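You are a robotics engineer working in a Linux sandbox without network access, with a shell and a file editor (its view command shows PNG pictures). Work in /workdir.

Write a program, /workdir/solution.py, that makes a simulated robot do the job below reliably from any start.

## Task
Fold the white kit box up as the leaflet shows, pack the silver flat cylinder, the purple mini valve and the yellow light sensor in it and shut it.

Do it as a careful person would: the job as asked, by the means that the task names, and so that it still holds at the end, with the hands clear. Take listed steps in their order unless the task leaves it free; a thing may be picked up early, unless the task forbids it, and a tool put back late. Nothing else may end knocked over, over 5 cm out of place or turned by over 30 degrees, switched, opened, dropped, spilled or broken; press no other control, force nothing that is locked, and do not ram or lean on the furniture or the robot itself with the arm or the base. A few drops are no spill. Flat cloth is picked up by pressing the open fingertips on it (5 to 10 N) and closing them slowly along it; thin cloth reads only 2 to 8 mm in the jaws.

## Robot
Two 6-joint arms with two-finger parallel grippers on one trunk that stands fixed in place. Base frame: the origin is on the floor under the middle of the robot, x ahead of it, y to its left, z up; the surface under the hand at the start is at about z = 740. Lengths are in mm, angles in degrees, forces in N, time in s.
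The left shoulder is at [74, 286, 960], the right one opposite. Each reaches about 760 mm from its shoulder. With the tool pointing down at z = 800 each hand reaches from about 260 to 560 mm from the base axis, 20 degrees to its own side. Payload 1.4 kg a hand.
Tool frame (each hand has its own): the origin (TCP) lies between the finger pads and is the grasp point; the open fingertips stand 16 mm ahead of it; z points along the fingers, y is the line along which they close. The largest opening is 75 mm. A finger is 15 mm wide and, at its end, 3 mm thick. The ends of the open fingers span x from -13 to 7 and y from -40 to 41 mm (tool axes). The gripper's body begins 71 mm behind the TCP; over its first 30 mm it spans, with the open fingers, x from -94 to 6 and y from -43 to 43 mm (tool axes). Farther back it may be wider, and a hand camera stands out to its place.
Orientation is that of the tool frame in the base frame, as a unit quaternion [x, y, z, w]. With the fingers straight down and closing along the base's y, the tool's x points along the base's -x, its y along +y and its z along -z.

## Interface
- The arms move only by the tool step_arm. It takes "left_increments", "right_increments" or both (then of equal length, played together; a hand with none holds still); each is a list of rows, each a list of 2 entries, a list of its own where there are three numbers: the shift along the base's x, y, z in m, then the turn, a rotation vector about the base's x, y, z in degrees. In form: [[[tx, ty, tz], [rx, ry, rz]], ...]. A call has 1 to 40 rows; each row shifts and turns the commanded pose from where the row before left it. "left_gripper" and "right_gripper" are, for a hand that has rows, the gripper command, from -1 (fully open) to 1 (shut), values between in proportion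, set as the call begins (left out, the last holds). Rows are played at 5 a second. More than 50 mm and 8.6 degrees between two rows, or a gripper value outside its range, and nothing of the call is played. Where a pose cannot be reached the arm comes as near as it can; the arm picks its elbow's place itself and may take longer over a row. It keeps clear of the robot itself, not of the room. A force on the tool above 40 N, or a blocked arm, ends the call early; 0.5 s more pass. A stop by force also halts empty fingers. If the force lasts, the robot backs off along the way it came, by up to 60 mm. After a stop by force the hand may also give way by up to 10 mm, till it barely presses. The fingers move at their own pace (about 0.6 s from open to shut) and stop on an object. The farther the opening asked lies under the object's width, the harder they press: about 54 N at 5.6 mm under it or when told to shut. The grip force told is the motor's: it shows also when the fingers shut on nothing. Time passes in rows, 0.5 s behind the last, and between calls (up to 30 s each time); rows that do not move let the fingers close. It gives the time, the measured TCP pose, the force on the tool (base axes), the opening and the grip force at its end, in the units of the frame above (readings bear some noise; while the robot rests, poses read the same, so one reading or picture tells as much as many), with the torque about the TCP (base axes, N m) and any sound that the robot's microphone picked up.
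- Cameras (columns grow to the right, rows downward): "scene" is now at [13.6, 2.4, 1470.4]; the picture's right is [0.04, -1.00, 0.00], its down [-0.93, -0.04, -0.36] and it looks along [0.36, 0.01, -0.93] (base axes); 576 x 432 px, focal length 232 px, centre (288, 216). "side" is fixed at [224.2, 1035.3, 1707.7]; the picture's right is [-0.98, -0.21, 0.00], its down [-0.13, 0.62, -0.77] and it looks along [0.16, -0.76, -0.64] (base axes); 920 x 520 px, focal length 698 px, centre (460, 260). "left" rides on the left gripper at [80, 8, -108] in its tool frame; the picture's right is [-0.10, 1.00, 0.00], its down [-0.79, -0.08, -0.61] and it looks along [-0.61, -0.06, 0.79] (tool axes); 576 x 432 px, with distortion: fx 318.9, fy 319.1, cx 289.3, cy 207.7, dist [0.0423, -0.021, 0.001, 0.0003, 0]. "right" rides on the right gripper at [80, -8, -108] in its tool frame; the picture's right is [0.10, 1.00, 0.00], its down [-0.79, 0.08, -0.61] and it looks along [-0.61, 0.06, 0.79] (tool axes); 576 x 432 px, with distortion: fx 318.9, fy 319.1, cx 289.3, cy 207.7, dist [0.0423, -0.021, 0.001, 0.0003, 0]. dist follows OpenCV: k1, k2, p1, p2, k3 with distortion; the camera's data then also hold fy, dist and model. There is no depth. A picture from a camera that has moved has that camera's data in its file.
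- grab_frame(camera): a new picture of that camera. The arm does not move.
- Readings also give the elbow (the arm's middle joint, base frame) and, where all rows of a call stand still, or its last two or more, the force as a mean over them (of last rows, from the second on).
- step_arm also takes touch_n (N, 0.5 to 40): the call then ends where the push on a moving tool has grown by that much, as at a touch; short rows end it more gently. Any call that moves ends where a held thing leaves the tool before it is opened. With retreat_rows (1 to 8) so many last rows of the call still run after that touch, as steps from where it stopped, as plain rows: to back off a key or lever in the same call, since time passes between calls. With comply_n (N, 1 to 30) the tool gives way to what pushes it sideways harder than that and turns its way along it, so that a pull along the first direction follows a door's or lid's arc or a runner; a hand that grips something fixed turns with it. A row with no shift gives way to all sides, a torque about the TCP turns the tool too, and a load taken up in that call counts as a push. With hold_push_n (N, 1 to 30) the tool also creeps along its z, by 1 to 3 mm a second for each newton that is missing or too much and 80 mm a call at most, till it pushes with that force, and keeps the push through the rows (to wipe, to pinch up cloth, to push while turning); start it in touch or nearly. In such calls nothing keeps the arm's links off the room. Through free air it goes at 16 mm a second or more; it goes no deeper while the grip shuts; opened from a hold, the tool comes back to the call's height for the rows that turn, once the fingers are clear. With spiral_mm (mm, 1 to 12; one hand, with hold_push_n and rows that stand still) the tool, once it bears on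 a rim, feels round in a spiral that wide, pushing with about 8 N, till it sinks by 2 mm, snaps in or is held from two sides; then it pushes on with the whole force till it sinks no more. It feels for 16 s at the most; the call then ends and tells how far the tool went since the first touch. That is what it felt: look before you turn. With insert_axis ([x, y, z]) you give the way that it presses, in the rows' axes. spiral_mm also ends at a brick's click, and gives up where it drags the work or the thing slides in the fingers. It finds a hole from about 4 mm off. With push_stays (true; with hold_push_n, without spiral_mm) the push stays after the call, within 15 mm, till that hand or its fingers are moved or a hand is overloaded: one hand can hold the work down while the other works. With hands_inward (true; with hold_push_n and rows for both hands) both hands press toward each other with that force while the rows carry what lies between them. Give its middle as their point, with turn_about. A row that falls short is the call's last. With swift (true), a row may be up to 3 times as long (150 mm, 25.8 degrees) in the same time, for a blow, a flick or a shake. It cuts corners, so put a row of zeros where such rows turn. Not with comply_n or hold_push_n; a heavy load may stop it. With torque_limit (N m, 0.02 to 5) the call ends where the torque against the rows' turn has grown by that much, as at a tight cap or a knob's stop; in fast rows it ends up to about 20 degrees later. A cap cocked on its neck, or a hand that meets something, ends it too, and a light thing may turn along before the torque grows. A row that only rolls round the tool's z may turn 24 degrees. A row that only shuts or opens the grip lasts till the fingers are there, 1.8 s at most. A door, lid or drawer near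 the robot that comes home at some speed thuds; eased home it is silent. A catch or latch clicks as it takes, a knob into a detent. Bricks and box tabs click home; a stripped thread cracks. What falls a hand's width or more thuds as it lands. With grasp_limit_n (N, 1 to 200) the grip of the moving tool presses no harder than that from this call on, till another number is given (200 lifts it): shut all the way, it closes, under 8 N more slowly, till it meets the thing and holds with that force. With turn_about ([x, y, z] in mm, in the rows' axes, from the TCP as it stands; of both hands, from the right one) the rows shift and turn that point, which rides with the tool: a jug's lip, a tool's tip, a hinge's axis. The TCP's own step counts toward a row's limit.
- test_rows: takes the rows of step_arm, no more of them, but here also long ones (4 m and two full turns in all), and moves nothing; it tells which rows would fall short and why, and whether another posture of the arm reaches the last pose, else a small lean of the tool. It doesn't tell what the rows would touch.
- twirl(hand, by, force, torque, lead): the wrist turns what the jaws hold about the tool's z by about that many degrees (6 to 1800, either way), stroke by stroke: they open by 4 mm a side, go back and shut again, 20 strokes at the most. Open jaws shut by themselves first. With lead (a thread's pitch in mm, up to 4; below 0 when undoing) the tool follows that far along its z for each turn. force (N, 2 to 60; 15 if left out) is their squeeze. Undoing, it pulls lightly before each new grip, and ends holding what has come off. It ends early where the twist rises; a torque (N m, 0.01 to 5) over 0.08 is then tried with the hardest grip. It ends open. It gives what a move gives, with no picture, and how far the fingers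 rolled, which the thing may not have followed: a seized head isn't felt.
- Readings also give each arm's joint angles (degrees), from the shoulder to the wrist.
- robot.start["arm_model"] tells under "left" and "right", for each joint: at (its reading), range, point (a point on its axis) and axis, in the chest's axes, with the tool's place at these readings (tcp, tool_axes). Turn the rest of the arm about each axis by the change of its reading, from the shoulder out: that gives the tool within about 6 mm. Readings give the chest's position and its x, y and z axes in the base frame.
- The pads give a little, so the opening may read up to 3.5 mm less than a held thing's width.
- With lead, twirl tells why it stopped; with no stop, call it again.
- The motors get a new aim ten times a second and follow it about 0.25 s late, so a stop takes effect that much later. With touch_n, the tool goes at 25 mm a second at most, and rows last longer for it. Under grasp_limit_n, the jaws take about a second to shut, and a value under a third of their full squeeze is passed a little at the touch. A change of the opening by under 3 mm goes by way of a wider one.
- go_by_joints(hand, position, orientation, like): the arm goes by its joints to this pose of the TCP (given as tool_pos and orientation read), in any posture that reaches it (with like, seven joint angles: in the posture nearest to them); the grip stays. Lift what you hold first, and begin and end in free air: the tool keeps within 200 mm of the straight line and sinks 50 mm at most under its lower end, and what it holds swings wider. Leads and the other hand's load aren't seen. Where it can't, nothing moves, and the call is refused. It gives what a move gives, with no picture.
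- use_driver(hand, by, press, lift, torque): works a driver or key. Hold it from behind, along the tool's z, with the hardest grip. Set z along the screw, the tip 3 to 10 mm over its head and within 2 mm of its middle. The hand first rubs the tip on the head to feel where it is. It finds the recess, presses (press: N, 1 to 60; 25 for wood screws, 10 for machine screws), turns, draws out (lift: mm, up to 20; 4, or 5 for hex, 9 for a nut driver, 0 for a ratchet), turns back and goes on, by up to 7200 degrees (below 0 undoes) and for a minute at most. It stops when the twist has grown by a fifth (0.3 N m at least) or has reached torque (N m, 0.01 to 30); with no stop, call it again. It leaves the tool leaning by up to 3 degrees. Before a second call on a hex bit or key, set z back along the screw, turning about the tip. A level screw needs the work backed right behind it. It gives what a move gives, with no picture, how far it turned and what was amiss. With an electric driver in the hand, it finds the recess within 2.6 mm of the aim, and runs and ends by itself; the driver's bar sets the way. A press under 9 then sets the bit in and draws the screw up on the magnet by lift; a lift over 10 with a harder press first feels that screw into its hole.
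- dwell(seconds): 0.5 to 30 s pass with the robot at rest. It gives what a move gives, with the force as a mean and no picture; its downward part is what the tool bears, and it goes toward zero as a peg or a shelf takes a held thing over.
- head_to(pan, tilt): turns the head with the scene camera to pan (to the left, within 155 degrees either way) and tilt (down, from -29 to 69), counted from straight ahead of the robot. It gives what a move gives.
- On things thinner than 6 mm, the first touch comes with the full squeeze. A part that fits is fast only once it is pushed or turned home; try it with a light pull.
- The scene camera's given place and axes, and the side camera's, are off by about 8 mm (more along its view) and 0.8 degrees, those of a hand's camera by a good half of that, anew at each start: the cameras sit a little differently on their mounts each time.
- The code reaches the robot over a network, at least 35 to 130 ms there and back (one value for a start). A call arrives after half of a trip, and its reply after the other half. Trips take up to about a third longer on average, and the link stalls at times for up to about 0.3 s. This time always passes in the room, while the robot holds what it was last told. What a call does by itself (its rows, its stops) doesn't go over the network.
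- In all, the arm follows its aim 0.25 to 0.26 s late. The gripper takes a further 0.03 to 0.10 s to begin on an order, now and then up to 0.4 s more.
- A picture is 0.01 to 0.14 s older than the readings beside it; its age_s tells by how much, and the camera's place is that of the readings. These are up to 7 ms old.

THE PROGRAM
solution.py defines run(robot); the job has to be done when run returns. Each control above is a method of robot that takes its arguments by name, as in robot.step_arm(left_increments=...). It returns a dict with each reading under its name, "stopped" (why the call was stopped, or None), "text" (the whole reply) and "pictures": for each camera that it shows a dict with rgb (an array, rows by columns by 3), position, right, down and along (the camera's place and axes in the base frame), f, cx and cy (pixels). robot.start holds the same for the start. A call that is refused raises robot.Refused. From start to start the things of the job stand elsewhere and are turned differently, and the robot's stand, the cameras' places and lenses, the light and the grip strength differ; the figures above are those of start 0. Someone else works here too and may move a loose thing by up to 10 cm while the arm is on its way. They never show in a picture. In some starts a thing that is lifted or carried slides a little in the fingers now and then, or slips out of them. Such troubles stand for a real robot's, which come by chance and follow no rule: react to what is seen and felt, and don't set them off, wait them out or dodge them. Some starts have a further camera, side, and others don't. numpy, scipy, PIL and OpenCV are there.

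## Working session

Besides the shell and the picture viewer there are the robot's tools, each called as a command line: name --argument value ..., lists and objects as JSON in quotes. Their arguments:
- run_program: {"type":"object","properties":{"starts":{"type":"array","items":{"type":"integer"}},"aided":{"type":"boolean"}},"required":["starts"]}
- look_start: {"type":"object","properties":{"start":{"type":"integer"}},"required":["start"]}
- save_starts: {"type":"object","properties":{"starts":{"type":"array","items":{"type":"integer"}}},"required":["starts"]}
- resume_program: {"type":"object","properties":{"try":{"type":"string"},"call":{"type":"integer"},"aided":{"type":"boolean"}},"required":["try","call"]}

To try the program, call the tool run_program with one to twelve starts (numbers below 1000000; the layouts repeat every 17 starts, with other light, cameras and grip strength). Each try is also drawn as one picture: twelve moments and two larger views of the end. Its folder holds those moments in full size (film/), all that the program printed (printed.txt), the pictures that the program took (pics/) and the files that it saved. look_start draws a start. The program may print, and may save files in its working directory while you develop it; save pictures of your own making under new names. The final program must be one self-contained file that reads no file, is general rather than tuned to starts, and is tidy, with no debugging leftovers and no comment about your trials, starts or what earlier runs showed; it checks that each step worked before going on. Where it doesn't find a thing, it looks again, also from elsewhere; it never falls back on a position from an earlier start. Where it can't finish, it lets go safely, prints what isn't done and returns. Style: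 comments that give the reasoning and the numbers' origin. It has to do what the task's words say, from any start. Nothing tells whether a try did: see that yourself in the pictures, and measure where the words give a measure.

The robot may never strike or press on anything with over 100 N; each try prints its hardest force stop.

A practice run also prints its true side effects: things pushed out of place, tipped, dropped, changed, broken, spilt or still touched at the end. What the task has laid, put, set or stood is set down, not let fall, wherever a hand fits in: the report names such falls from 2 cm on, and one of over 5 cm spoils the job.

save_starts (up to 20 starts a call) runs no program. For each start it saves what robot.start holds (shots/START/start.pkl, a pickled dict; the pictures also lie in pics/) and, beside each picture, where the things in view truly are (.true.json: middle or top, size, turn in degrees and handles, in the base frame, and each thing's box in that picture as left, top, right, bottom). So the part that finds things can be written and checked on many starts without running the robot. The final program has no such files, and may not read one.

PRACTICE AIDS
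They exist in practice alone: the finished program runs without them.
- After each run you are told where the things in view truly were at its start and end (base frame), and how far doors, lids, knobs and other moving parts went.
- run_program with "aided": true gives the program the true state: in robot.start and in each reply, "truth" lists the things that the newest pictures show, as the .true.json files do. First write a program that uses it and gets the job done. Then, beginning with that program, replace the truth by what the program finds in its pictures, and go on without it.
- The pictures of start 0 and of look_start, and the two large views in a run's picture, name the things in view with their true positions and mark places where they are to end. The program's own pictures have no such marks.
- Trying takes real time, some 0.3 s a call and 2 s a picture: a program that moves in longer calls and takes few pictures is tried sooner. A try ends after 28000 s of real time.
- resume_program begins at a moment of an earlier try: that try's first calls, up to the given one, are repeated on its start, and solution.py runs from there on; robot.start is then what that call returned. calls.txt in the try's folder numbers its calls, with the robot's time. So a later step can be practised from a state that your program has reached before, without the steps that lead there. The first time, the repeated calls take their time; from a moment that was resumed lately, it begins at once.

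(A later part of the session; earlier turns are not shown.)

View /workdir/runs/071_start99/film.png

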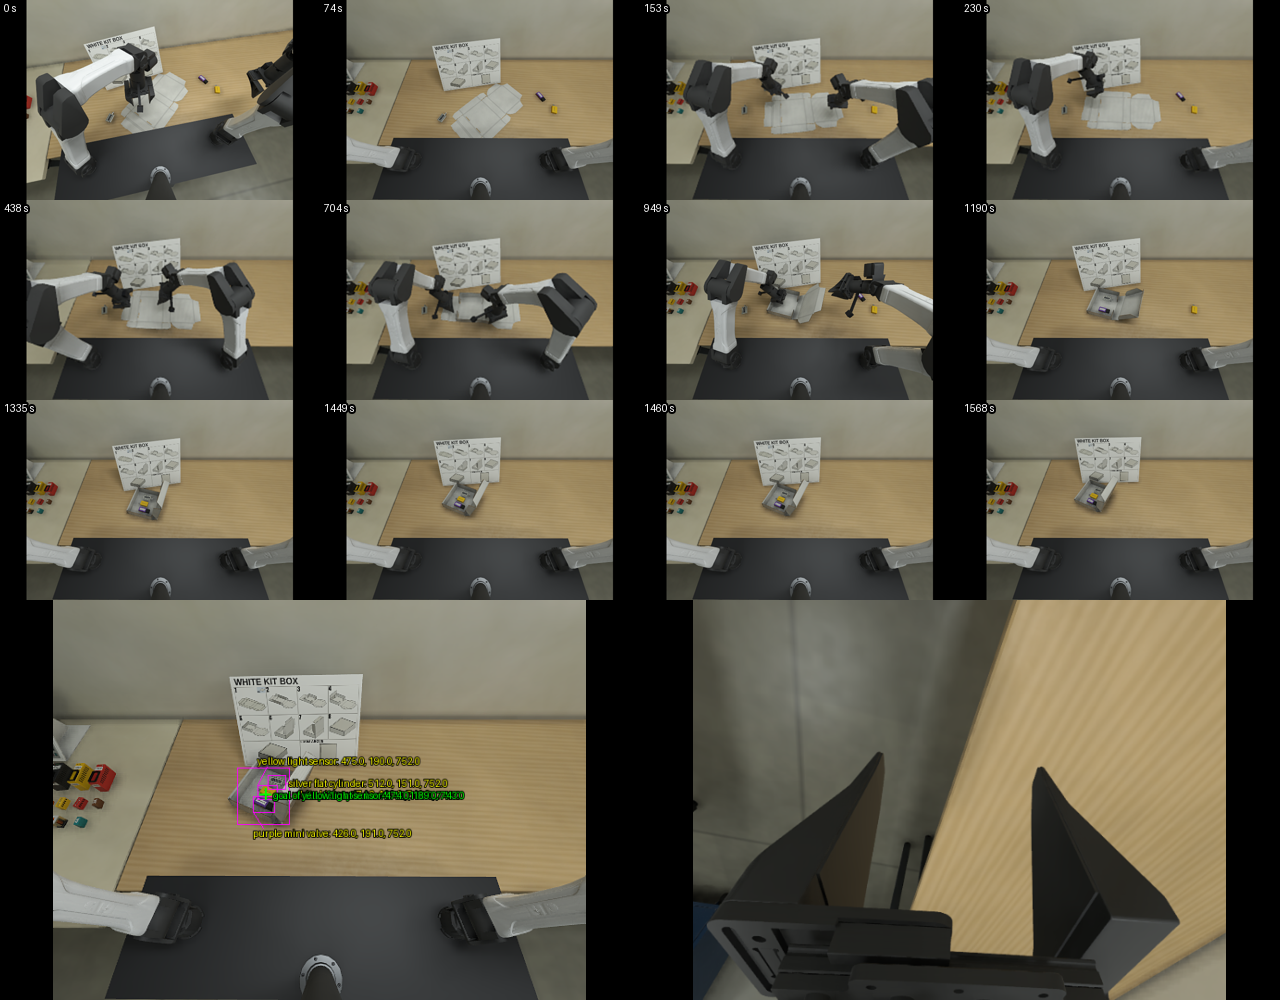

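View /workdir/runs/071_start105/film.png

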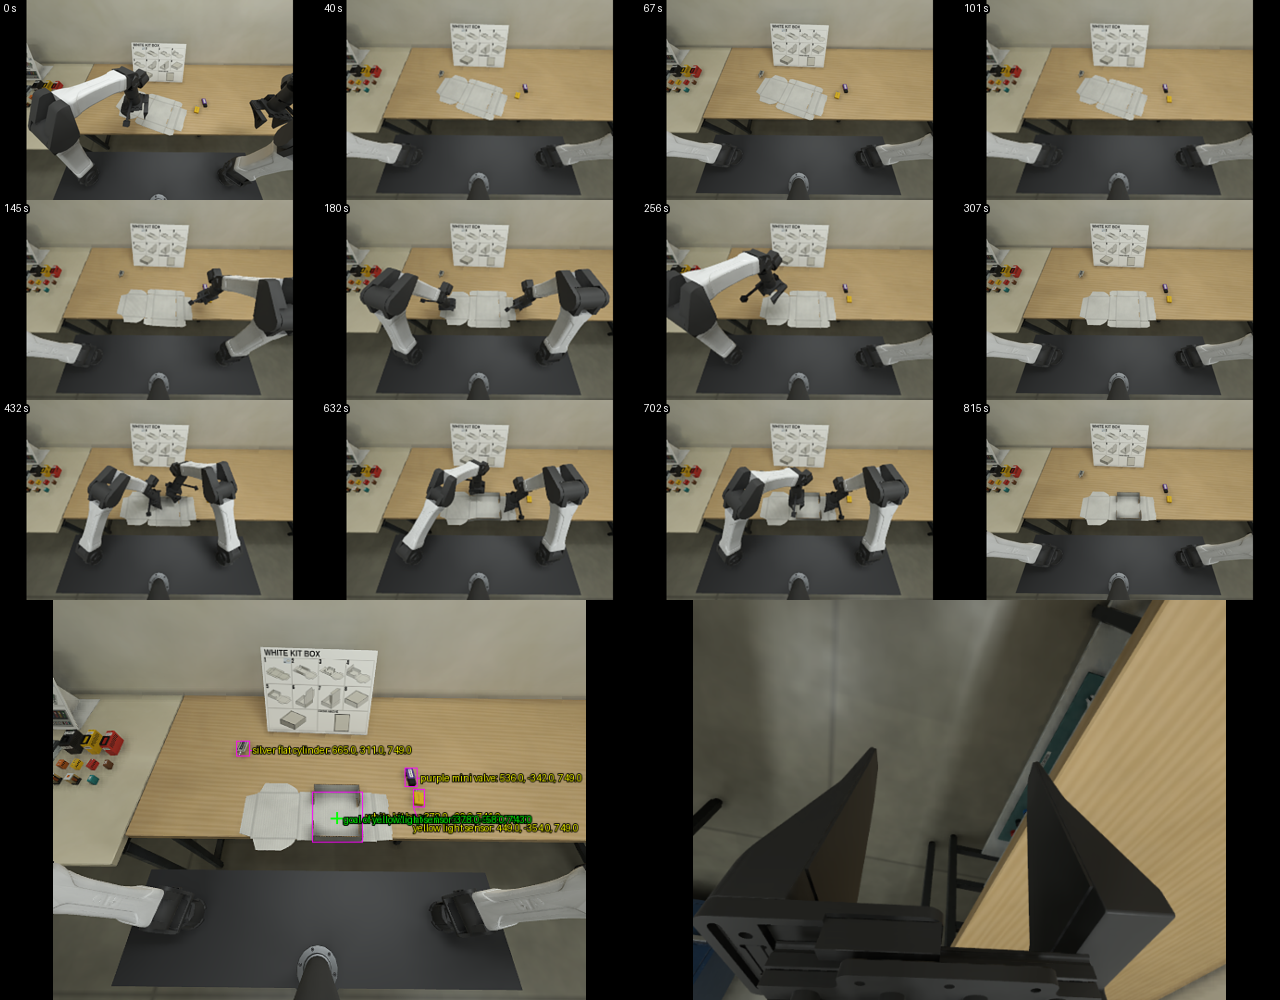

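```bash
cd /workdir && md5sum solution.py /tmp/solution_071.py && ls runs | tail -15 && wc -l src/*.py
```

```text
accb1ad585f41b03bc85fbf5d5402327  solution.py
accb1ad585f41b03bc85fbf5d5402327  /tmp/solution_071.py
070_start96
070_start97
070_start98
071_start100
071_start101
071_start102
071_start103
071_start104
071_start105
071_start106
071_start107
071_start108
071_start109
071_start113
071_start99
   160 src/1_geometry.py
   150 src/2_box.py
   297 src/3_vision.py
   386 src/4_arm.py
   295 src/5_bench.py
   261 src/6_parts.py
   730 src/7_fold.py
  2279 total
```

View /workdir/v/last.png

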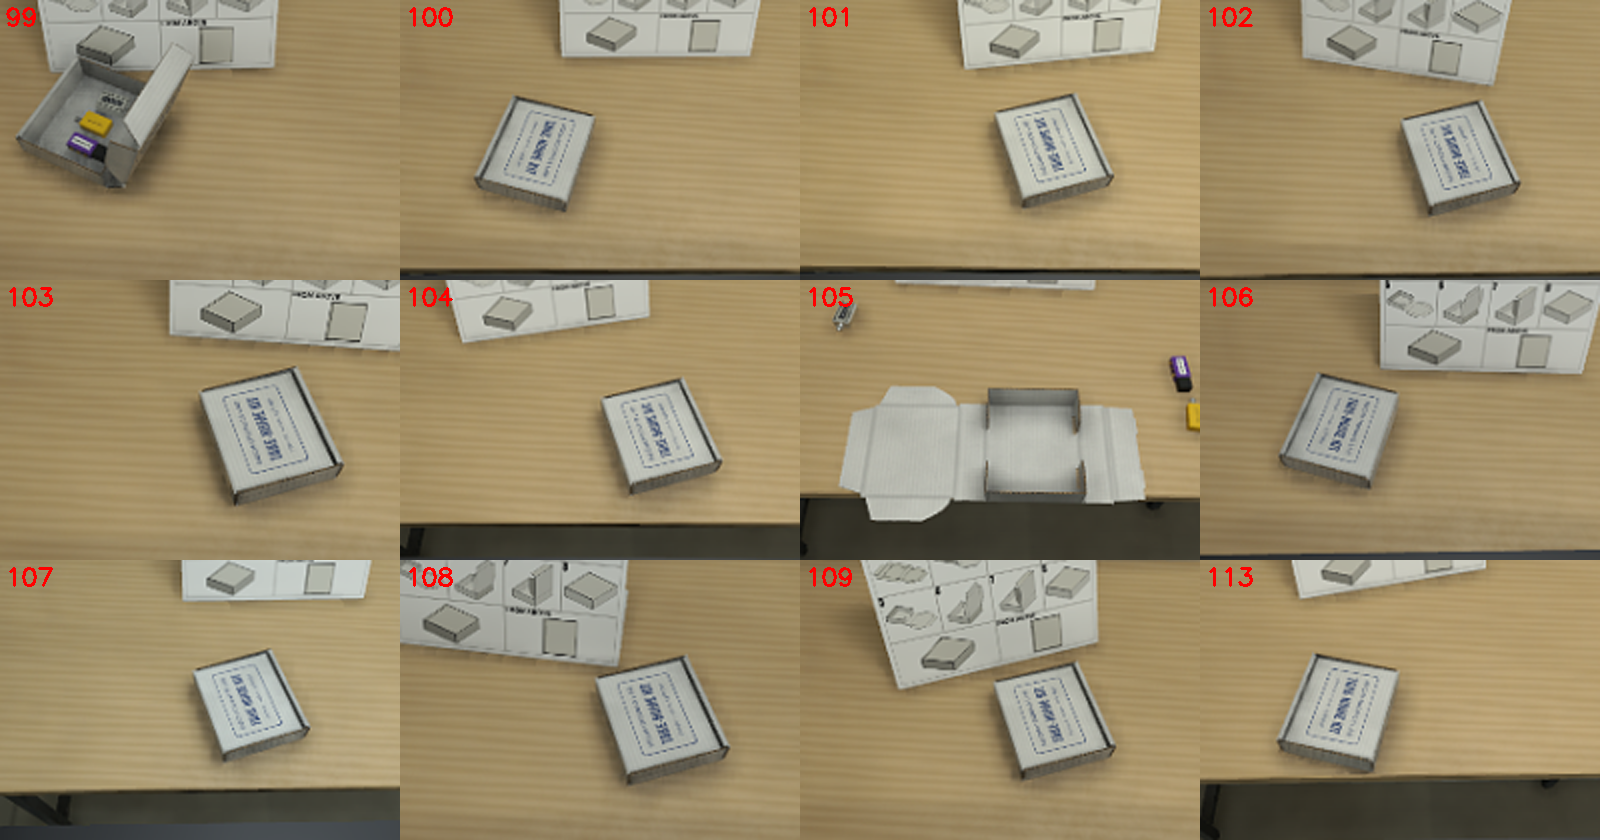

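```bash
cd /workdir && cat src/7_fold.py
```

```text
# ---------------------------------------------------------------------------------------------
# Folding
# ---------------------------------------------------------------------------------------------
# Way points are in the box's axes; the hinges' and edges' numbers are those of make_panels().
# Angles to fold to follow from how this card springs back: folded to 40, 90 or 150 degrees it
# comes to rest at about 13, 45 or 80, and 15 s of holding add another 9.

SIDE_ANGLES, EAR_ANGLES = range(0, 100, 14), range(-12, 110, 17)   # where a look seeks them
LID = ('back', 'lid', 'flap')
# The lid when shut, and when it has sprung back from being raised, half shut and shut.
SHUT, *SPRUNG = (dict(zip(LID, angles))
                 for angles in ((88, 94, 88), (22, 21, 52), (35, 35, 60), (47, 47, 66)))
END_ON = np.array([[-1, 0, 0], [0, 0, -1], [0, -1, 0.0]])   # fingers toward -v, astride the card
ASKEW = rot_z(18) @ END_ON      # the same with the wrist nearer the robot, where it reaches farther


def polar(angle):
    """Along and across a panel that has risen by angle about a hinge along v."""
    return np.array([cos(angle), 0, sin(angle)]), np.array([-sin(angle), 0, cos(angle)])


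def inner_wall(angles, r=48.1):
    """The point r along the inner wall at these angles of front, top and inner, with the wall's
    direction and its normal."""
    total = np.cumsum(angles)
    ways = np.c_[0 * total, -cos(total), sin(total)]
    return np.array([-10, -81.5, 1.5]) + [48, 6.9, r] @ ways, ways[2], np.cross(ways[2], [1, 0, 0])


class Job(Packer):
    """Each step returns whether it is seen to have worked, and may be called again if not."""

    def expect(self, angles):
        self.box = self.box.bent(angles)

    def overhangs(self):
        return self.box.p[0] - 140 < self.table.edge - 2

    def over_side(self, s, v):
        """Bring the right hand's outer finger over a side's edge, look, and return its axes.

        The fingers lean toward the lid so that the wrist stays clear of the other arm. Going down,
        the hand will also lean outward a little, so that the inner finger stays off the card.
        """
        R = tool(90, 20)
        self.rig.arms['right'].use([4, -s * 28, TIP + 1])
        self.travel('right', self.at([149 * s, v, 85], R), 56, 85)
        self.look('right', {named('side', s): SIDE_ANGLES})
        return rot_y(8 if s > 0 else -6) @ R

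    def loosen_side(self, s):
        """Break the side's crease, so that its edge stands off the table.

        A fingertip can't lift the short, stiff side while it lies flat. So the left hand pins the
        side, and the right one lifts the whole blank by its opposite edge, with five times the
        lever.
        """
        rig, name, M = self.rig, named('side', s), np.array([-s, 1, 1])
        self.pin('left', 107 * s, 5, tool(-70 if s > 0 else -90, 30), 16)
        R = self.over_side(-s, -20)
        offset = ZERO

        def to(p, force=ZERO):
            return self.at(M * p + offset, R, M * force)

        def arc(angle, press, lift):
            along, across = polar(angle)
            return to([-91.5, -20, 0] + 231.5 * along, lift * across - press * along)

        rig.move('right', to([150, -20, 22]))
        rig.settle('right')
        # A flat edge is only caught with the fingertip pressed on the table beside it.
        down = -UP * (self.box.angle[named('side', -s)] < 6)
        rig.move('right', to([148, -20, 2] + 3 * down), to([148, -20, 2] + 2 * down, 4 * down),
                 step=5)
        rig.move('right', to([139, -20, 2] + 2 * down, [-3, 0, 0] + 3 * down),
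                 to([139, -20, 2] + 2 * down, [-6, 0, 0] + 2 * down), step=4)
        offset = np.clip(self.where('right') - M * [140, -20, 0], -6, 6) * [1, 1, 0]
        rig.move('right', arc(2, 6, 0.4), arc(5, 6, 1), step=5)
        rig.move('right', *[arc(a, 6, 1.5) for a in np.linspace(10, 40, 5)], step=12)
        rig.move('right', *[arc(a, 4, 0) for a in np.linspace(32, 10, 4)], arc(7, 2, 0), step=20)
        offset = ZERO
        rig.move('right', to([152, -20, 25]), to([146, -30, 60]), to([120, -130, 100]))
        self.rise('left', 80)
        self.travel('left', self.at([0, 160, 110], tool(-80, 30)))
        self.over_side(s, -45)
        self.travel('right', self.at([0, -150, 110], R))
        return self.box.angle[name] > 6

    def loosen_overhang(self):
        """Where the near side overhangs the table, a slanting pad gets under its edge."""
        rig = self.rig
        self.pin('left', -15, 45, rot_x(-30) @ DOWN, 22)
        self.over_side(-1, -45)
        # Wide open and leaning as far as the plate allows, the inner finger stays off the floor.
        rig.arms['right'].use([2, 37.5, TIP - 8])
        R = rot_y(-9) @ tool(90, 5)

        def edge(angle, press, lift, short=0):
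            along, across = (way * [-1, 1, 1] for way in polar(angle))
            p = [-91.5, -45, 0] + (48.5 + short) * along
            return self.at(p, R, lift * across - press * along)

        rig.move('right', self.at([-148, -45, 30], R), gap=75, wait=2)
        rig.settle('right')
        rig.move('right', edge(0, 0, 0, 8), step=6)
        rig.move('right', edge(0, 1, 0), edge(0, 6, 0), step=4)
        rig.move('right', edge(8, 6, 2), edge(16, 6, 3.5), edge(30, 5, 4), edge(45, 3, 4.5), step=4)
        rig.move('right', edge(30, 2, 2), edge(16, 0, 0), edge(16, 0, 0, 8), step=6)
        self.over_side(-1, -45)
        return self.box.angle['side-'] > 6

    def fold_side(self, s):
        """The pad carries the edge up, then pushes the wall in as far as the ears' roots allow."""
        rig, name, M = self.rig, named('side', s), np.array([s, 1, 1])
        self.pin('left', -15, 45, rot_x(-30) @ DOWN, 22)
        upright = self.over_side(s, -45)
        start, offset, extra = self.box.angle[name], ZERO, ZERO
        if start > 80:
            return True

        def to(p, force=ZERO, lean=0):
            p, R, force = self.at(M * (p + offset), rot_y(s * lean) @ upright, M * force)
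            return p, R, force + extra

        def edge(angle, press=0, lift=0, short=0):
            along, across = polar(angle)
            return to([91.5 + short, -45, -6.5] + 48.5 * along - 1.5 * across,
                      lift * across - press * along)

        def face(angle, r, push, lean=0):
            along, across = polar(angle)
            return to([91.5, -45, 1.5] + r * along - 1.5 * across, push * across, lean)

        rig.move('right', to([149, -45, 22]) if start < 25 else edge(start, short=14))
        rig.settle('right')
        if start < 25:
            # Pushed end on, the side doesn't give, so the finger feels where it really is.
            u = 91 + 48.5 * cos(start)
            rig.move('right', to([148, -45, 1]), step=5)
            rig.move('right', to([u, -45, 1], [-1, 0, 0]), to([u, -45, 2], [-5, 0, 0]), step=4)
            offset = np.array([np.clip(s * self.where('right')[0] - u, -8, 8), 0, 0])
        rise = ((32, 3, 4), (45, 2, 4.5), (60, 1, 4.5), (75, 0, 4.5), (90, 0, 4.2))
        rig.move('right', edge(20, 4, 2) if start < 25 else edge(start),
                 *[edge(*each) for each in rise if each[0] > start + 5], step=6)
        # The wall has to follow before the finger goes lower, or the lever gets too short.
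        for stage in ((110, 39, 4), (130, 38, 4.5, 5), (145, 38, 9, 8)):
            extra = extra + rig.insist('right', rounds=2)
            rig.move('right', face(*stage), step=6)
        rig.dwell(20)
        extra = ZERO
        rig.move('right', face(120, 42, 2, 5), face(95, 42, 0), face(70, 46, 0), step=10)
        self.rise('right', 85)
        # The ears' roots bear on the flat walls in the overfold and are left splayed out.
        self.expect({named(ear, s): -14 for ear in ('front ear', 'back ear')})
        return self.look('right', {name: SIDE_ANGLES})[name] > 80

    def fold_ear(self, hand, s):
        """Pinch the ear and wind it in with the wrist; a push would only tip the soft side over."""
        rig, t = self.rig, SIDE[hand]
        name, side = named('back ear' if t > 0 else 'front ear', s), named('side', s)
        M = np.array([s, t, 1])
        if self.pins.get(OTHER[hand]) != (-30, -106 * t):
            self.rise(OTHER[hand], 100)
            self.travel(hand, self.at([-30, 190 * t, 125], tool(-30 * t, 10)), height=100)
        self.pin(OTHER[hand], -30, -106 * t, rot_x(25 * t) @ DOWN, 15)
        rig.arms[hand].use([0, 0, TIP])

        def to(angle, z=35, wrist=None):
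            def along(a):
                return M * [-sin(a), cos(a), 0]
            hinge = M * [91.5 + 40 * cos(self.box.angle[side]), 78.3, z]
            # High over the far ear the hand has to lean to be in reach.
            lean = (z - 35) / 4.5 * (s > 0)
            R = tool(heading(-s * along(angle if wrist is None else wrist)), lean)
            return self.at(hinge + (42 if s > 0 else 36) * along(angle), R)

        def wrist_for(angle):
            # The wrist's roll doesn't span the fold, so it may start askew and draw the ear round.
            return next((a for a in np.arange(angle, angle + 70, 3)
                         if rig.arms[hand].room(*to(angle, 95, a)[:2]) > 8), angle + 70)

        def look():
            leans = self.box.angle[side] - np.r_[0, 14]
            return self.look(hand, {name: EAR_ANGLES, side: leans})[name]

        start = self.box.angle[name]
        self.travel(hand, to(start, 95, wrist_for(start)), 36)
        start = look()
        # An ear short of square would stand in the way of its wall.
        if start > 84:
            return True
        wrist = wrist_for(start)
        rig.move(hand, to(start, 95, wrist), to(start, 62, wrist))
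        rig.settle(hand)
        rig.move(hand, to(start, 35, wrist), step=10)
        if self.where(hand)[2] > 44:
            raise Setback(f'a finger has landed on the {name}')
        rig.pinch(hand, to(wrist), 20)
        rig.move(hand, *[to(a) for a in np.linspace(wrist, 155, 13)[1:]], turn=7)
        rig.dwell(14)
        rig.move(hand, *[to(a) for a in np.linspace(155, 90, 6)[1:]], turn=7)
        rig.open(hand, 36)
        rig.move(hand, to(90, 60), to(90, 95))
        return look() > 84

    def pin_for_front(self):
        if self.pins.get('left') != (0, 62):
            self.rise('left', 100)
            self.travel('right', self.at([0, -190, 130], rot_x(30) @ DOWN), height=100)
        self.pin('left', 0, 62, tool(-90, 34), 22)

    def loosen_front(self):
        """Lift the inner wall's end by friction, so that the front wall stays off the table."""
        rig, R, offset = self.rig, rot_x(45) @ DOWN, ZERO
        self.pin_for_front()
        rig.arms['right'].use([1, -10, TIP])

        def to(v, z, force=ZERO):
            return self.at([-10, v, z], R, force)

        def arc(angle, press, lift):
            p, along, across = inner_wall([angle, 0, 0])
            return self.at(p + offset, R, lift * across - press * along)

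        self.travel('right', to(-195, 90), 20)
        if self.look('right', {'front': (0, 13, 26)})['front'] > 7:
            return True
        rig.move('right', to(-195, 22))
        rig.settle('right')
        rig.move('right', to(-194, 1), to(-194, 2, -4 * UP), step=5)
        rig.move('right', to(-184, 2, [0, 3, -3]), to(-184, 2, [0, 8, -2]), step=4)
        offset = np.clip(self.where('right') - [-10, -184.5, 0], -6, 6) * [1, 1, 0]
        rig.move('right', arc(4, 8, 0.5), arc(10, 8, 1.5), step=5)
        rig.move('right', arc(20, 8, 2), arc(30, 7, 2), arc(45, 6, 2), step=8)
        rig.move('right', arc(35, 3, 1), arc(22, 1, 0), step=10)
        rig.move('right', to(-198, 35), to(-195, 90))
        return self.look('right', {'front': (0, 13, 26)})['front'] > 7

    def raise_front(self):
        """With a finger under it, bring the front wall up to the ears and bend its top over."""
        rig, start = self.rig, self.box.angle['front']
        self.pin_for_front()
        rig.arms['right'].use([1, -10, TIP])

        def edge(angles, lean, push, short=0):
            p, _, across = inner_wall(angles)
            R = rot_x(lean) @ DOWN
            return self.at(p - 1.5 * across + R @ [0, -short, 11], R, push * across)

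        def face(angles, push):
            p, _, across = inner_wall(angles, 37)
            return self.at(p - 1.5 * across, rot_x(10) @ DOWN, push * across)

        self.travel('right', self.at([-10, -198, 35 + start], rot_x(45) @ DOWN), 20, 60)
        rig.move('right', edge([start, 0, 0], 40, 0, 8), step=8)
        rig.move('right', edge([start, 0, 0], 40, 0), edge([30, 6, 6], 32, 2),
                 edge([45, 7, 7], 25, 2), edge([60, 7, 7], 18, 2), edge([75, 7, 7], 10, 2),
                 face([90, 7, 7], 2.2), step=8)
        rig.move('right', face([90, 20, 14], 3.5), face([90, 35, 25], 4), face([90, 50, 40], 4.5),
                 step=6)
        rig.dwell(5)
        rig.move('right', face([90, 35, 25], 2), face([80, 25, 20], 1), face([60, 20, 15], 0),
                 face([40, 15, 10], 0), step=12)
        self.rise('right', 115)
        return self.look_at_front()['front'] > 35

    def look_at_front(self):
        self.rig.arms['right'].use([0, 0, TIP])
        self.travel('right', self.at([-10, -165, 130], rot_x(15) @ DOWN), 55, 115)
        # Flat, raised, sprung back from a roll that failed, and rolled over.
        return self.look('right', *[dict(zip(('front', 'top', 'inner'), angles)) for angles in (
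            (13, 0, 0), (25, 45, 1), (43, 43, 1), (55, 55, 20), (52, 55, 57), (19, 55, 57),
            (90, 80, 99), (90, 71, 109))])

    @contextmanager
    def giving_way(self):
        """When card gives way between the right jaws, the robot may take it for something dropped
        and stop. That also ends the left hand's push, which is taken up again."""
        try:
            yield
        except Slip:
            left = self.rig.arms['left']
            pressing = (*left.aim, left.force)
            for arm in self.rig.arms.values():
                arm.let_rest()
            self.rig.move('left', pressing, step=4)

    def roll_front(self):
        """Roll the inner wall over the ears, and push its tabs into the floor's slots."""
        rig, arm = self.rig, self.rig.arms['right']
        if rig.clicks >= 2:
            return True
        self.pin_for_front()
        self.look_at_front()
        start = [self.box.angle[name] for name in ('front', 'top', 'inner')]

        def face(angles, lean, push, short=0, up=0):
            p, _, across = inner_wall(angles, 37)
            return self.at(p - (1.5 + short + 5 * abs(across[1])) * across + up * UP,
                           rot_x(lean) @ DOWN, push * across)

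        def bent(front, more):
            # How the bend is shared between the top's two creases hardly moves the wall.
            return np.r_[front, min(start[1] + start[2] + more, 100) * np.array([0.56, 0.44])]

        if start[2] < 80:
            # The inner finger lays the inner wall level; the other comes down outside the front.
< truncated lines 309-425 >
...flat:
            rig.move('right', self.on_front_wall(), turn=3)
            self.leave_front_wall()
        self.pin_for_lid()
        arm.use([1, 20, TIP])
        rig.move('left', *map(under, np.linspace(start, raised, 4)), step=12, gap=40)
        arm.use([0, 0, TIP])
        if rig.pinch('left', held(*raised), 40, step=4) < 1:
            rig.open('left', 30)
            rig.move('left', held(*raised, short=60))
        else:
            way = ((35, 22, -8), (50, 24, -17), (60, 25, -25),
                   (70, 27, -33), (80, 28, -41), (91, 30, -50))
            rig.move('left', *[held(*each, taut=min(each[0] / 70, 1)) for each in way
                               if each[0] > raised[0]], step=12)
            rig.insist('left', rounds=2)
            rig.dwell(3)
            rig.move('left', held(80, 26, -40, taut=0.5), held(70, 22, -32), held(55, 18, -24),
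                     held(42, 16, -18), step=20)
            rig.open('left', 30)
            rig.move('left', held(42, 16, -18, short=60))
        guess = {'back': (0, 20, 30, 40, 50), 'lid': (10, 24), 'flap': -17}
        return self.look_at_lid({}, guess)['back'] > 22

    def fold_wing(self, s):
        """Pinch the wing from its outer end and wind it in with the wrist, like an ear."""
        rig, name = self.rig, named('wing', s)
        self.pin_for_lid()
        rig.arms['left'].use([0, 0, TIP])

        def to(angle, short=0, wrist=None):
            p = self.box.bent({name: angle}).spot(name, [119 * s, 251.7 + short, 0])[0]
            R = self.box.bent({name: angle if wrist is None else wrist}).spot(name, ZERO)[1]
            return p, R @ END_ON @ rot_z(90 - 90 * s)

        # Square on the near wing, the gripper's body would meet the robot's plate.
        start = self.box.angle[name]
        wrist = next((a for a in np.arange(max(start, 45 * (s < 0)), start + 60, 3)
                      if rig.arms['left'].room(*to(start, 45, a)) > 5), start + 60)
        p, R = to(start, 55, wrist)
        self.travel('left', (p + [40, 0, 50], R), 44, 150)
        rig.move('left', (p, R), to(start, 25, wrist))
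        rig.settle('left')
        rig.move('left', to(start, 0, wrist), step=10)
        rig.pinch('left', to(wrist), 40)
        rig.move('left', *[to(a) for a in np.linspace(wrist, 152, 13)[1:]], turn=7)
        rig.dwell(20)
        rig.move('left', *[to(a) for a in np.linspace(152, 90, 6)[1:]], turn=7)
        rig.open('left', 25)
        rig.move('left', to(90, 110))
        # Only a square wing finds its way in between the sides.
        return self.look_at_lid({name: range(0, 100, 22), 'lid': (12, 24)})[name] > 78

    def fold_flap(self):
        """Fold the flap only a little past square: its spring is what will keep the lid shut."""
        rig = self.rig
        self.pin_for_lid()
        rig.arms['left'].use([0, 0, TIP])
        start, back = self.box.angle['flap'], self.box.angle['back']

        def to(flap, back, short=0):
            p, R = self.box.bent({'flap': flap, 'back': back}).spot('flap', [-10, 303.5 + short, 0])
            return p, R @ ASKEW

        self.travel('left', to(start, back, 55), 44, 150)
        rig.move('left', to(start, back, 35))
        rig.settle('left')
        rig.move('left', to(start, back), step=10)
        rig.pinch('left', to(start, back), 40)
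        # The lid is let down meanwhile, or the hand would end up over the other one.
        rig.move('left', *[to(a, np.interp(a, [30, 98], [back, 12]))
                           for a in np.linspace(start, 98, 12)[1:]], turn=7)
        rig.dwell(5)
        rig.move('left', *[to(*each) for each in np.linspace([98, 12], [55, 28], 5)[1:]], turn=7)
        rig.open('left', 30)
        rig.move('left', to(55, 28, 45))
        self.park('left')
        guess = {'back': (15, 25, 35), 'lid': (12, 24), 'flap': (52, start)}
        return self.look_at_lid(guess)['flap'] > 35

    def push_lid(self):
        """Push the lid over from behind until the wings have entered and the flap hangs over the
        front wall. The right hand holds the front wall down until the flap needs its place."""
        rig = self.rig
        self.pin('right', -10, -74, rot_y(-15) @ rot_x(42) @ DOWN, 10, 48)
        rig.arms['left'].use([1, 0, TIP])
        start = self.box.angle['back'], self.box.angle['lid']
        # From here on the hands keep high enough for a lid that springs up again.
        self.expect(SPRUNG[-1])

        def to(back, lid, r, push=0, short=0):
            box = self.box.bent({'back': back, 'lid': lid})
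            p, R = box.spot('lid', [10, 129.6 + r, -3.5 - short])
            pitch = np.interp(back + lid, [35, 60, 115, 152], [8, 20, 40, 50])
            return p, self.box.R @ rot_x(pitch - 90) @ DOWN, push * R[:, 2]

        p, R, _ = to(*start, 110, short=15)
        self.travel('left', (p - 110 * R[:, 2] + 70 * UP, R), 0, 150)
        rig.move('left', (p - 90 * R[:, 2], R), (p, R))
        rig.settle('left')
        way = ((45, 14, 97, 1.3), (55, 16, 90, 1.5), (65, 17, 82, 1.7), (78, 20, 76, 2),
               (90, 24, 75, 2.3))
        rig.move('left', to(*start, 110),
                 *[to(*each) for each in way if sum(each[:2]) > sum(start)], step=12)
        rig.move('left', to(90, 32, 76, 2.7), to(90, 40, 77, 3), to(90, 48, 78, 3),
                 to(90, 54, 78, 3), step=6)
        p, R = rig.arms['right'].aim
        self.pins.pop('right')
        rig.move('right', *[(p + self.box.R @ d, R) for d in (ZERO, [0, -40, 25], [0, -60, 70])])
        rig.move('left', to(90, 62, 78, 3), step=5)

    def tuck_flap(self):
        """Tuck the flap in behind the front wall and press the lid level."""
        rig, right, left = self.rig, self.rig.arms['right'], self.rig.arms['left']
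        self.push_lid()
        offset = ZERO

        def to(v, z, push=0, press=0, lean=0):
            return self.at([0, v, z] + offset, rot_x(lean) @ DOWN, [0, push, -press])

        # The right hand's inner finger takes over the lid, with the outer one before the flap.
        right.use([1, -30, TIP])
        rig.swing('right', to(-105, 160), 60)
        rig.move('right', to(-101, 125, lean=4))
        rig.settle('right')
        rig.move('right', to(-99, 102, 0, 1.3, 4), step=6)
        # The left fingers stand behind the back wall, or the light box would slide off the push.
        p, R = left.aim
        left.use([-5, 0, TIP])
        rig.move('left', left.aim, (p + self.box.R @ [0, 50, 25], R), (self.at([0, 120, 90])[0], R))
        R = tool(-90, 41)
        rig.swing('left', self.at([0, 120, 50], R), 50)
        for v, z, step in ((96, 16, 25), (88, 11, 4)):
            rig.move('left', self.at([0, v, z], R), step=step)
            rig.settle('left')
        rig.move('left', self.at([0, 88, 7.5], R, -4 * UP), self.at([0, 88, 7.5], R, [0, -2, -15]),
                 step=4)
        offset = np.array([0, np.clip(self.where('left')[1] - 88, -4, 4), 0])
        # The outer pad folds the flap back until it lies flat on it, its edge over the opening.
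        rig.move('right', to(-90, 95, 0, 1.3, 4), to(-85, 89, 0.5, 1.4, 4), step=5)
        rig.move('right', to(-78, 87, 4, 2.2, 3), to(-70, 85, 7, 2.8, 2), to(-61, 84, 9, 3.3),
                 step=3)
        # The pads don't slide on card, so hand, flap and lid turn as one about the lid's hinge.
        hinge, (p, R) = self.at([0, 86, 49.5])[0], right.aim
        turn = self.box.R @ rot_x(np.degrees((self.where('right')[2] - 60) / 140)) @ self.box.R.T
        p = np.r_[p[:2], right.tip()[0][2]]
        rig.move('right', (hinge + turn @ (p - hinge), turn @ R, turn @ right.force),
                 step=3, turn=1.5)
        # The flap's edge is inside. The outer pad has to come right off it before the hand leans
        # back, or it draws the flap out again; so the hand pulls against its inner finger's grip.
        u, v, _ = self.where('right')
        rig.move('right', self.at([u, v - 3, 58], rot_x(5) @ DOWN, [0, 3, -3.5]), step=2, turn=1.5)
        right.use([1, 30, TIP])
        (u, v, z), (p, R) = self.where('right'), right.tip()
        right.use([1, 37.5, TIP])
        right.aim = (p + 7.5 * R[:, 1], R)
        rig.move('right', self.at([u, v, min(z + 2, 67)], rot_x(5) @ DOWN, [0, -2, -2.4]),
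                 gap=75, step=2, wait=3)
        rig.move('right', self.at([u, v, 61], rot_x(-5) @ DOWN, [0, -1.5, -3]), turn=3)
        for push in (6, 10, 15):
            rig.move('right', self.at([u, v, 51], rot_x(-5) @ DOWN, -push * UP), step=3)
            if self.where('right')[2] < 52:
                break
        self.rise('right', 120)
        self.rise('left', 120)

    def parts_show(self):
        """If the flap does not hold, the lid springs right up and the coloured parts are seen."""
        self.park()
        self.rig.dwell(3)
        view = self.scene()
        return any(view.find_part(name, self.box.p[:2], 90) is not None
                   for name, (colour, _) in PARTS.items() if colour != 'metal')

    def feel_lid(self):
        """The height at which a pressing fingertip comes to rest over the box: about 45 mm on a
        lid that is right down, and 36 mm or less if there is none."""
        self.pin('right', 0, -45, tool(30, 5), 9, 50)
        height = self.where('right')[2]
        self.park()
        return height

    def shut(self):
        """Shut the lid if it is open, then feel that it is level and see that it stays so."""
        self.bends = [*SPRUNG, SHUT]
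        if self.parts_show() or self.feel_lid() < 39:
            self.look_at_lid({}, *SPRUNG)
            self.tuck_flap()
            if self.parts_show():
                raise Setback('the lid has sprung open')
        return 39 < self.feel_lid() < 55 and not self.parts_show()

    def choose_places(self):
        """Where the box is to lie for the tray's folds, and where for the lid's.

        Nearer than x = 368 the hands meet the robot's plate, and beyond 385 the far side is out
        of reach. A fingertip needs 15 mm of table beside the near side, or else none at all. The
        box is turned and moved from there only as far as it takes to keep off the leaflet.
        """
        # The robot keeps off its plate by its own readings, which cost 2.4 mm a degree of error.
        edge, errors = self.table.edge, self.rig.arms['right'].errors
        nearest = 368 + np.clip(2.4 * (errors[3] + errors[4]) - 6, 0, 12)
        x = max(nearest, edge + 155 if edge <= 232 else min(edge + 126, 376))

        def best(places, outermost):
            def merit(place):
                box = Box(*place)
                clear = self.table.clearance(np.array([box.at(p)[0] for p in outermost]))
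                return min(clear, 18) - length((place - places[0]) * [0.3, 0.1, 1])
            return max(places, key=merit)

        # The outermost points are the blank's far corners and those of the hands at work there.
        self.work_place = best(np.array(list(product([x], (-65, -80, -95), (0, 2, 4, 6)))),
                               [[128, 261, 0], [128, 180, 0], [140, 120, 0], [165, -15, 10]])
        self.lid_place = best(np.array([(x, -103, 16) for x in (404, 401, 398)]), [[203, 175, 90]])

    def steps(self):
        """(what is to be done, the step, its arguments, how often it may be tried)"""
        yield 'finding the blank', self.begin, (), 2
        yield 'calibrating the arms', self.calibrate, (self.first_sights,), 3
        self.choose_places()
        yield 'clearing the way', self.clear_the_way, (), 12
        yield 'sliding the blank into reach', self.slide, (self.work_place,), 7
        yield 'calibrating the arms', self.calibrate, (self.working_sights,), 3
        yield 'sliding the blank into reach', self.slide, (self.work_place, 9), 4
        if self.overhangs():
            yield 'folding the sides up', self.loosen_overhang, (), 3
        else:
            yield 'folding the sides up', self.loosen_side, (-1,), 5
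        yield 'folding the sides up', self.loosen_side, (1,), 5
        for s in (1, -1):
            yield 'folding the sides up', self.fold_side, (s,), 3
        for hand, s in (('right', -1), ('right', 1), ('left', 1), ('left', -1)):
            yield 'folding the ears in', self.fold_ear, (hand, s), 3
        yield 'folding the front wall up', self.loosen_front, (), 4
        yield 'folding the front wall up', self.raise_front, (), 3
        yield 'locking the inner wall', self.roll_front, (), 4
        yield 'raising the lid', self.shift_tray, (), 3
        yield 'raising the lid', self.raise_lid, (), 4
        for s in (1, -1):
            yield 'folding the wings in', self.fold_wing, (s,), 3
        yield 'folding the flap in', self.fold_flap, (), 3
        for name in PARTS:
            yield f'packing the {name}', self.pack, (name,), 8
        yield 'shutting the lid', self.shut, (), 4

    def begin(self):
        self.find_blank()
        if abs(self.box.place[2]) > 90:
            self.rig.mirror()
            self.head = None
            self.box = None
            self.find_blank()
        return True

    def let_go(self):
        """Free both hands without pulling on the card, and take them away."""
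        rig = self.rig
        for arm in rig.arms.values():
            arm.let_rest()
        if self.held:
            hand, name, _, (p, R), gap = self.held
            if abs(rig.arms[hand].gap - gap) < 8:
                self.put(p, R, self.safe_height())
            else:
                self.fallen.add(name)
            self.held = None
        for hand, arm in rig.arms.items():
            p, R = arm.aim
            if hand not in self.pins and p[2] < TABLE + self.safe_height():
                rig.open(hand, min(arm.gap + 16, 75))
                back = next((d for d in (55, 35, 15) if arm.room(p - d * R[:, 2], R) > 2), 0)
                rig.move(hand, (p - back * R[:, 2], R), step=12)
        self.park()
        for hand in SIDE:
            rig.anchor(hand)

    def attempt(self, step, arguments, tries):
        """Try a step until it works. A fit that breaks down on a poor picture is a setback too."""
        upset = False
        for _ in range(tries):
            try:
                if upset:
                    self.let_go()
                    if self.box:
                        self.find_box()
                    upset = False
                if step(*arguments):
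                    return True
            except (Setback, ValueError, IndexError) as setback:
                print(f'Beginning the step anew: {setback}.')
                upset = True
        return False


def run(robot):
    job = Job(robot)
    for what, *step in job.steps():
        if not job.attempt(*step):
            print(f'Not done: {what}, and all that comes after it.')
            break
    for _ in range(3):
        try:
            return job.let_go()
        except Setback as setback:
            print(f'The hands are not clear yet: {setback}.')
```

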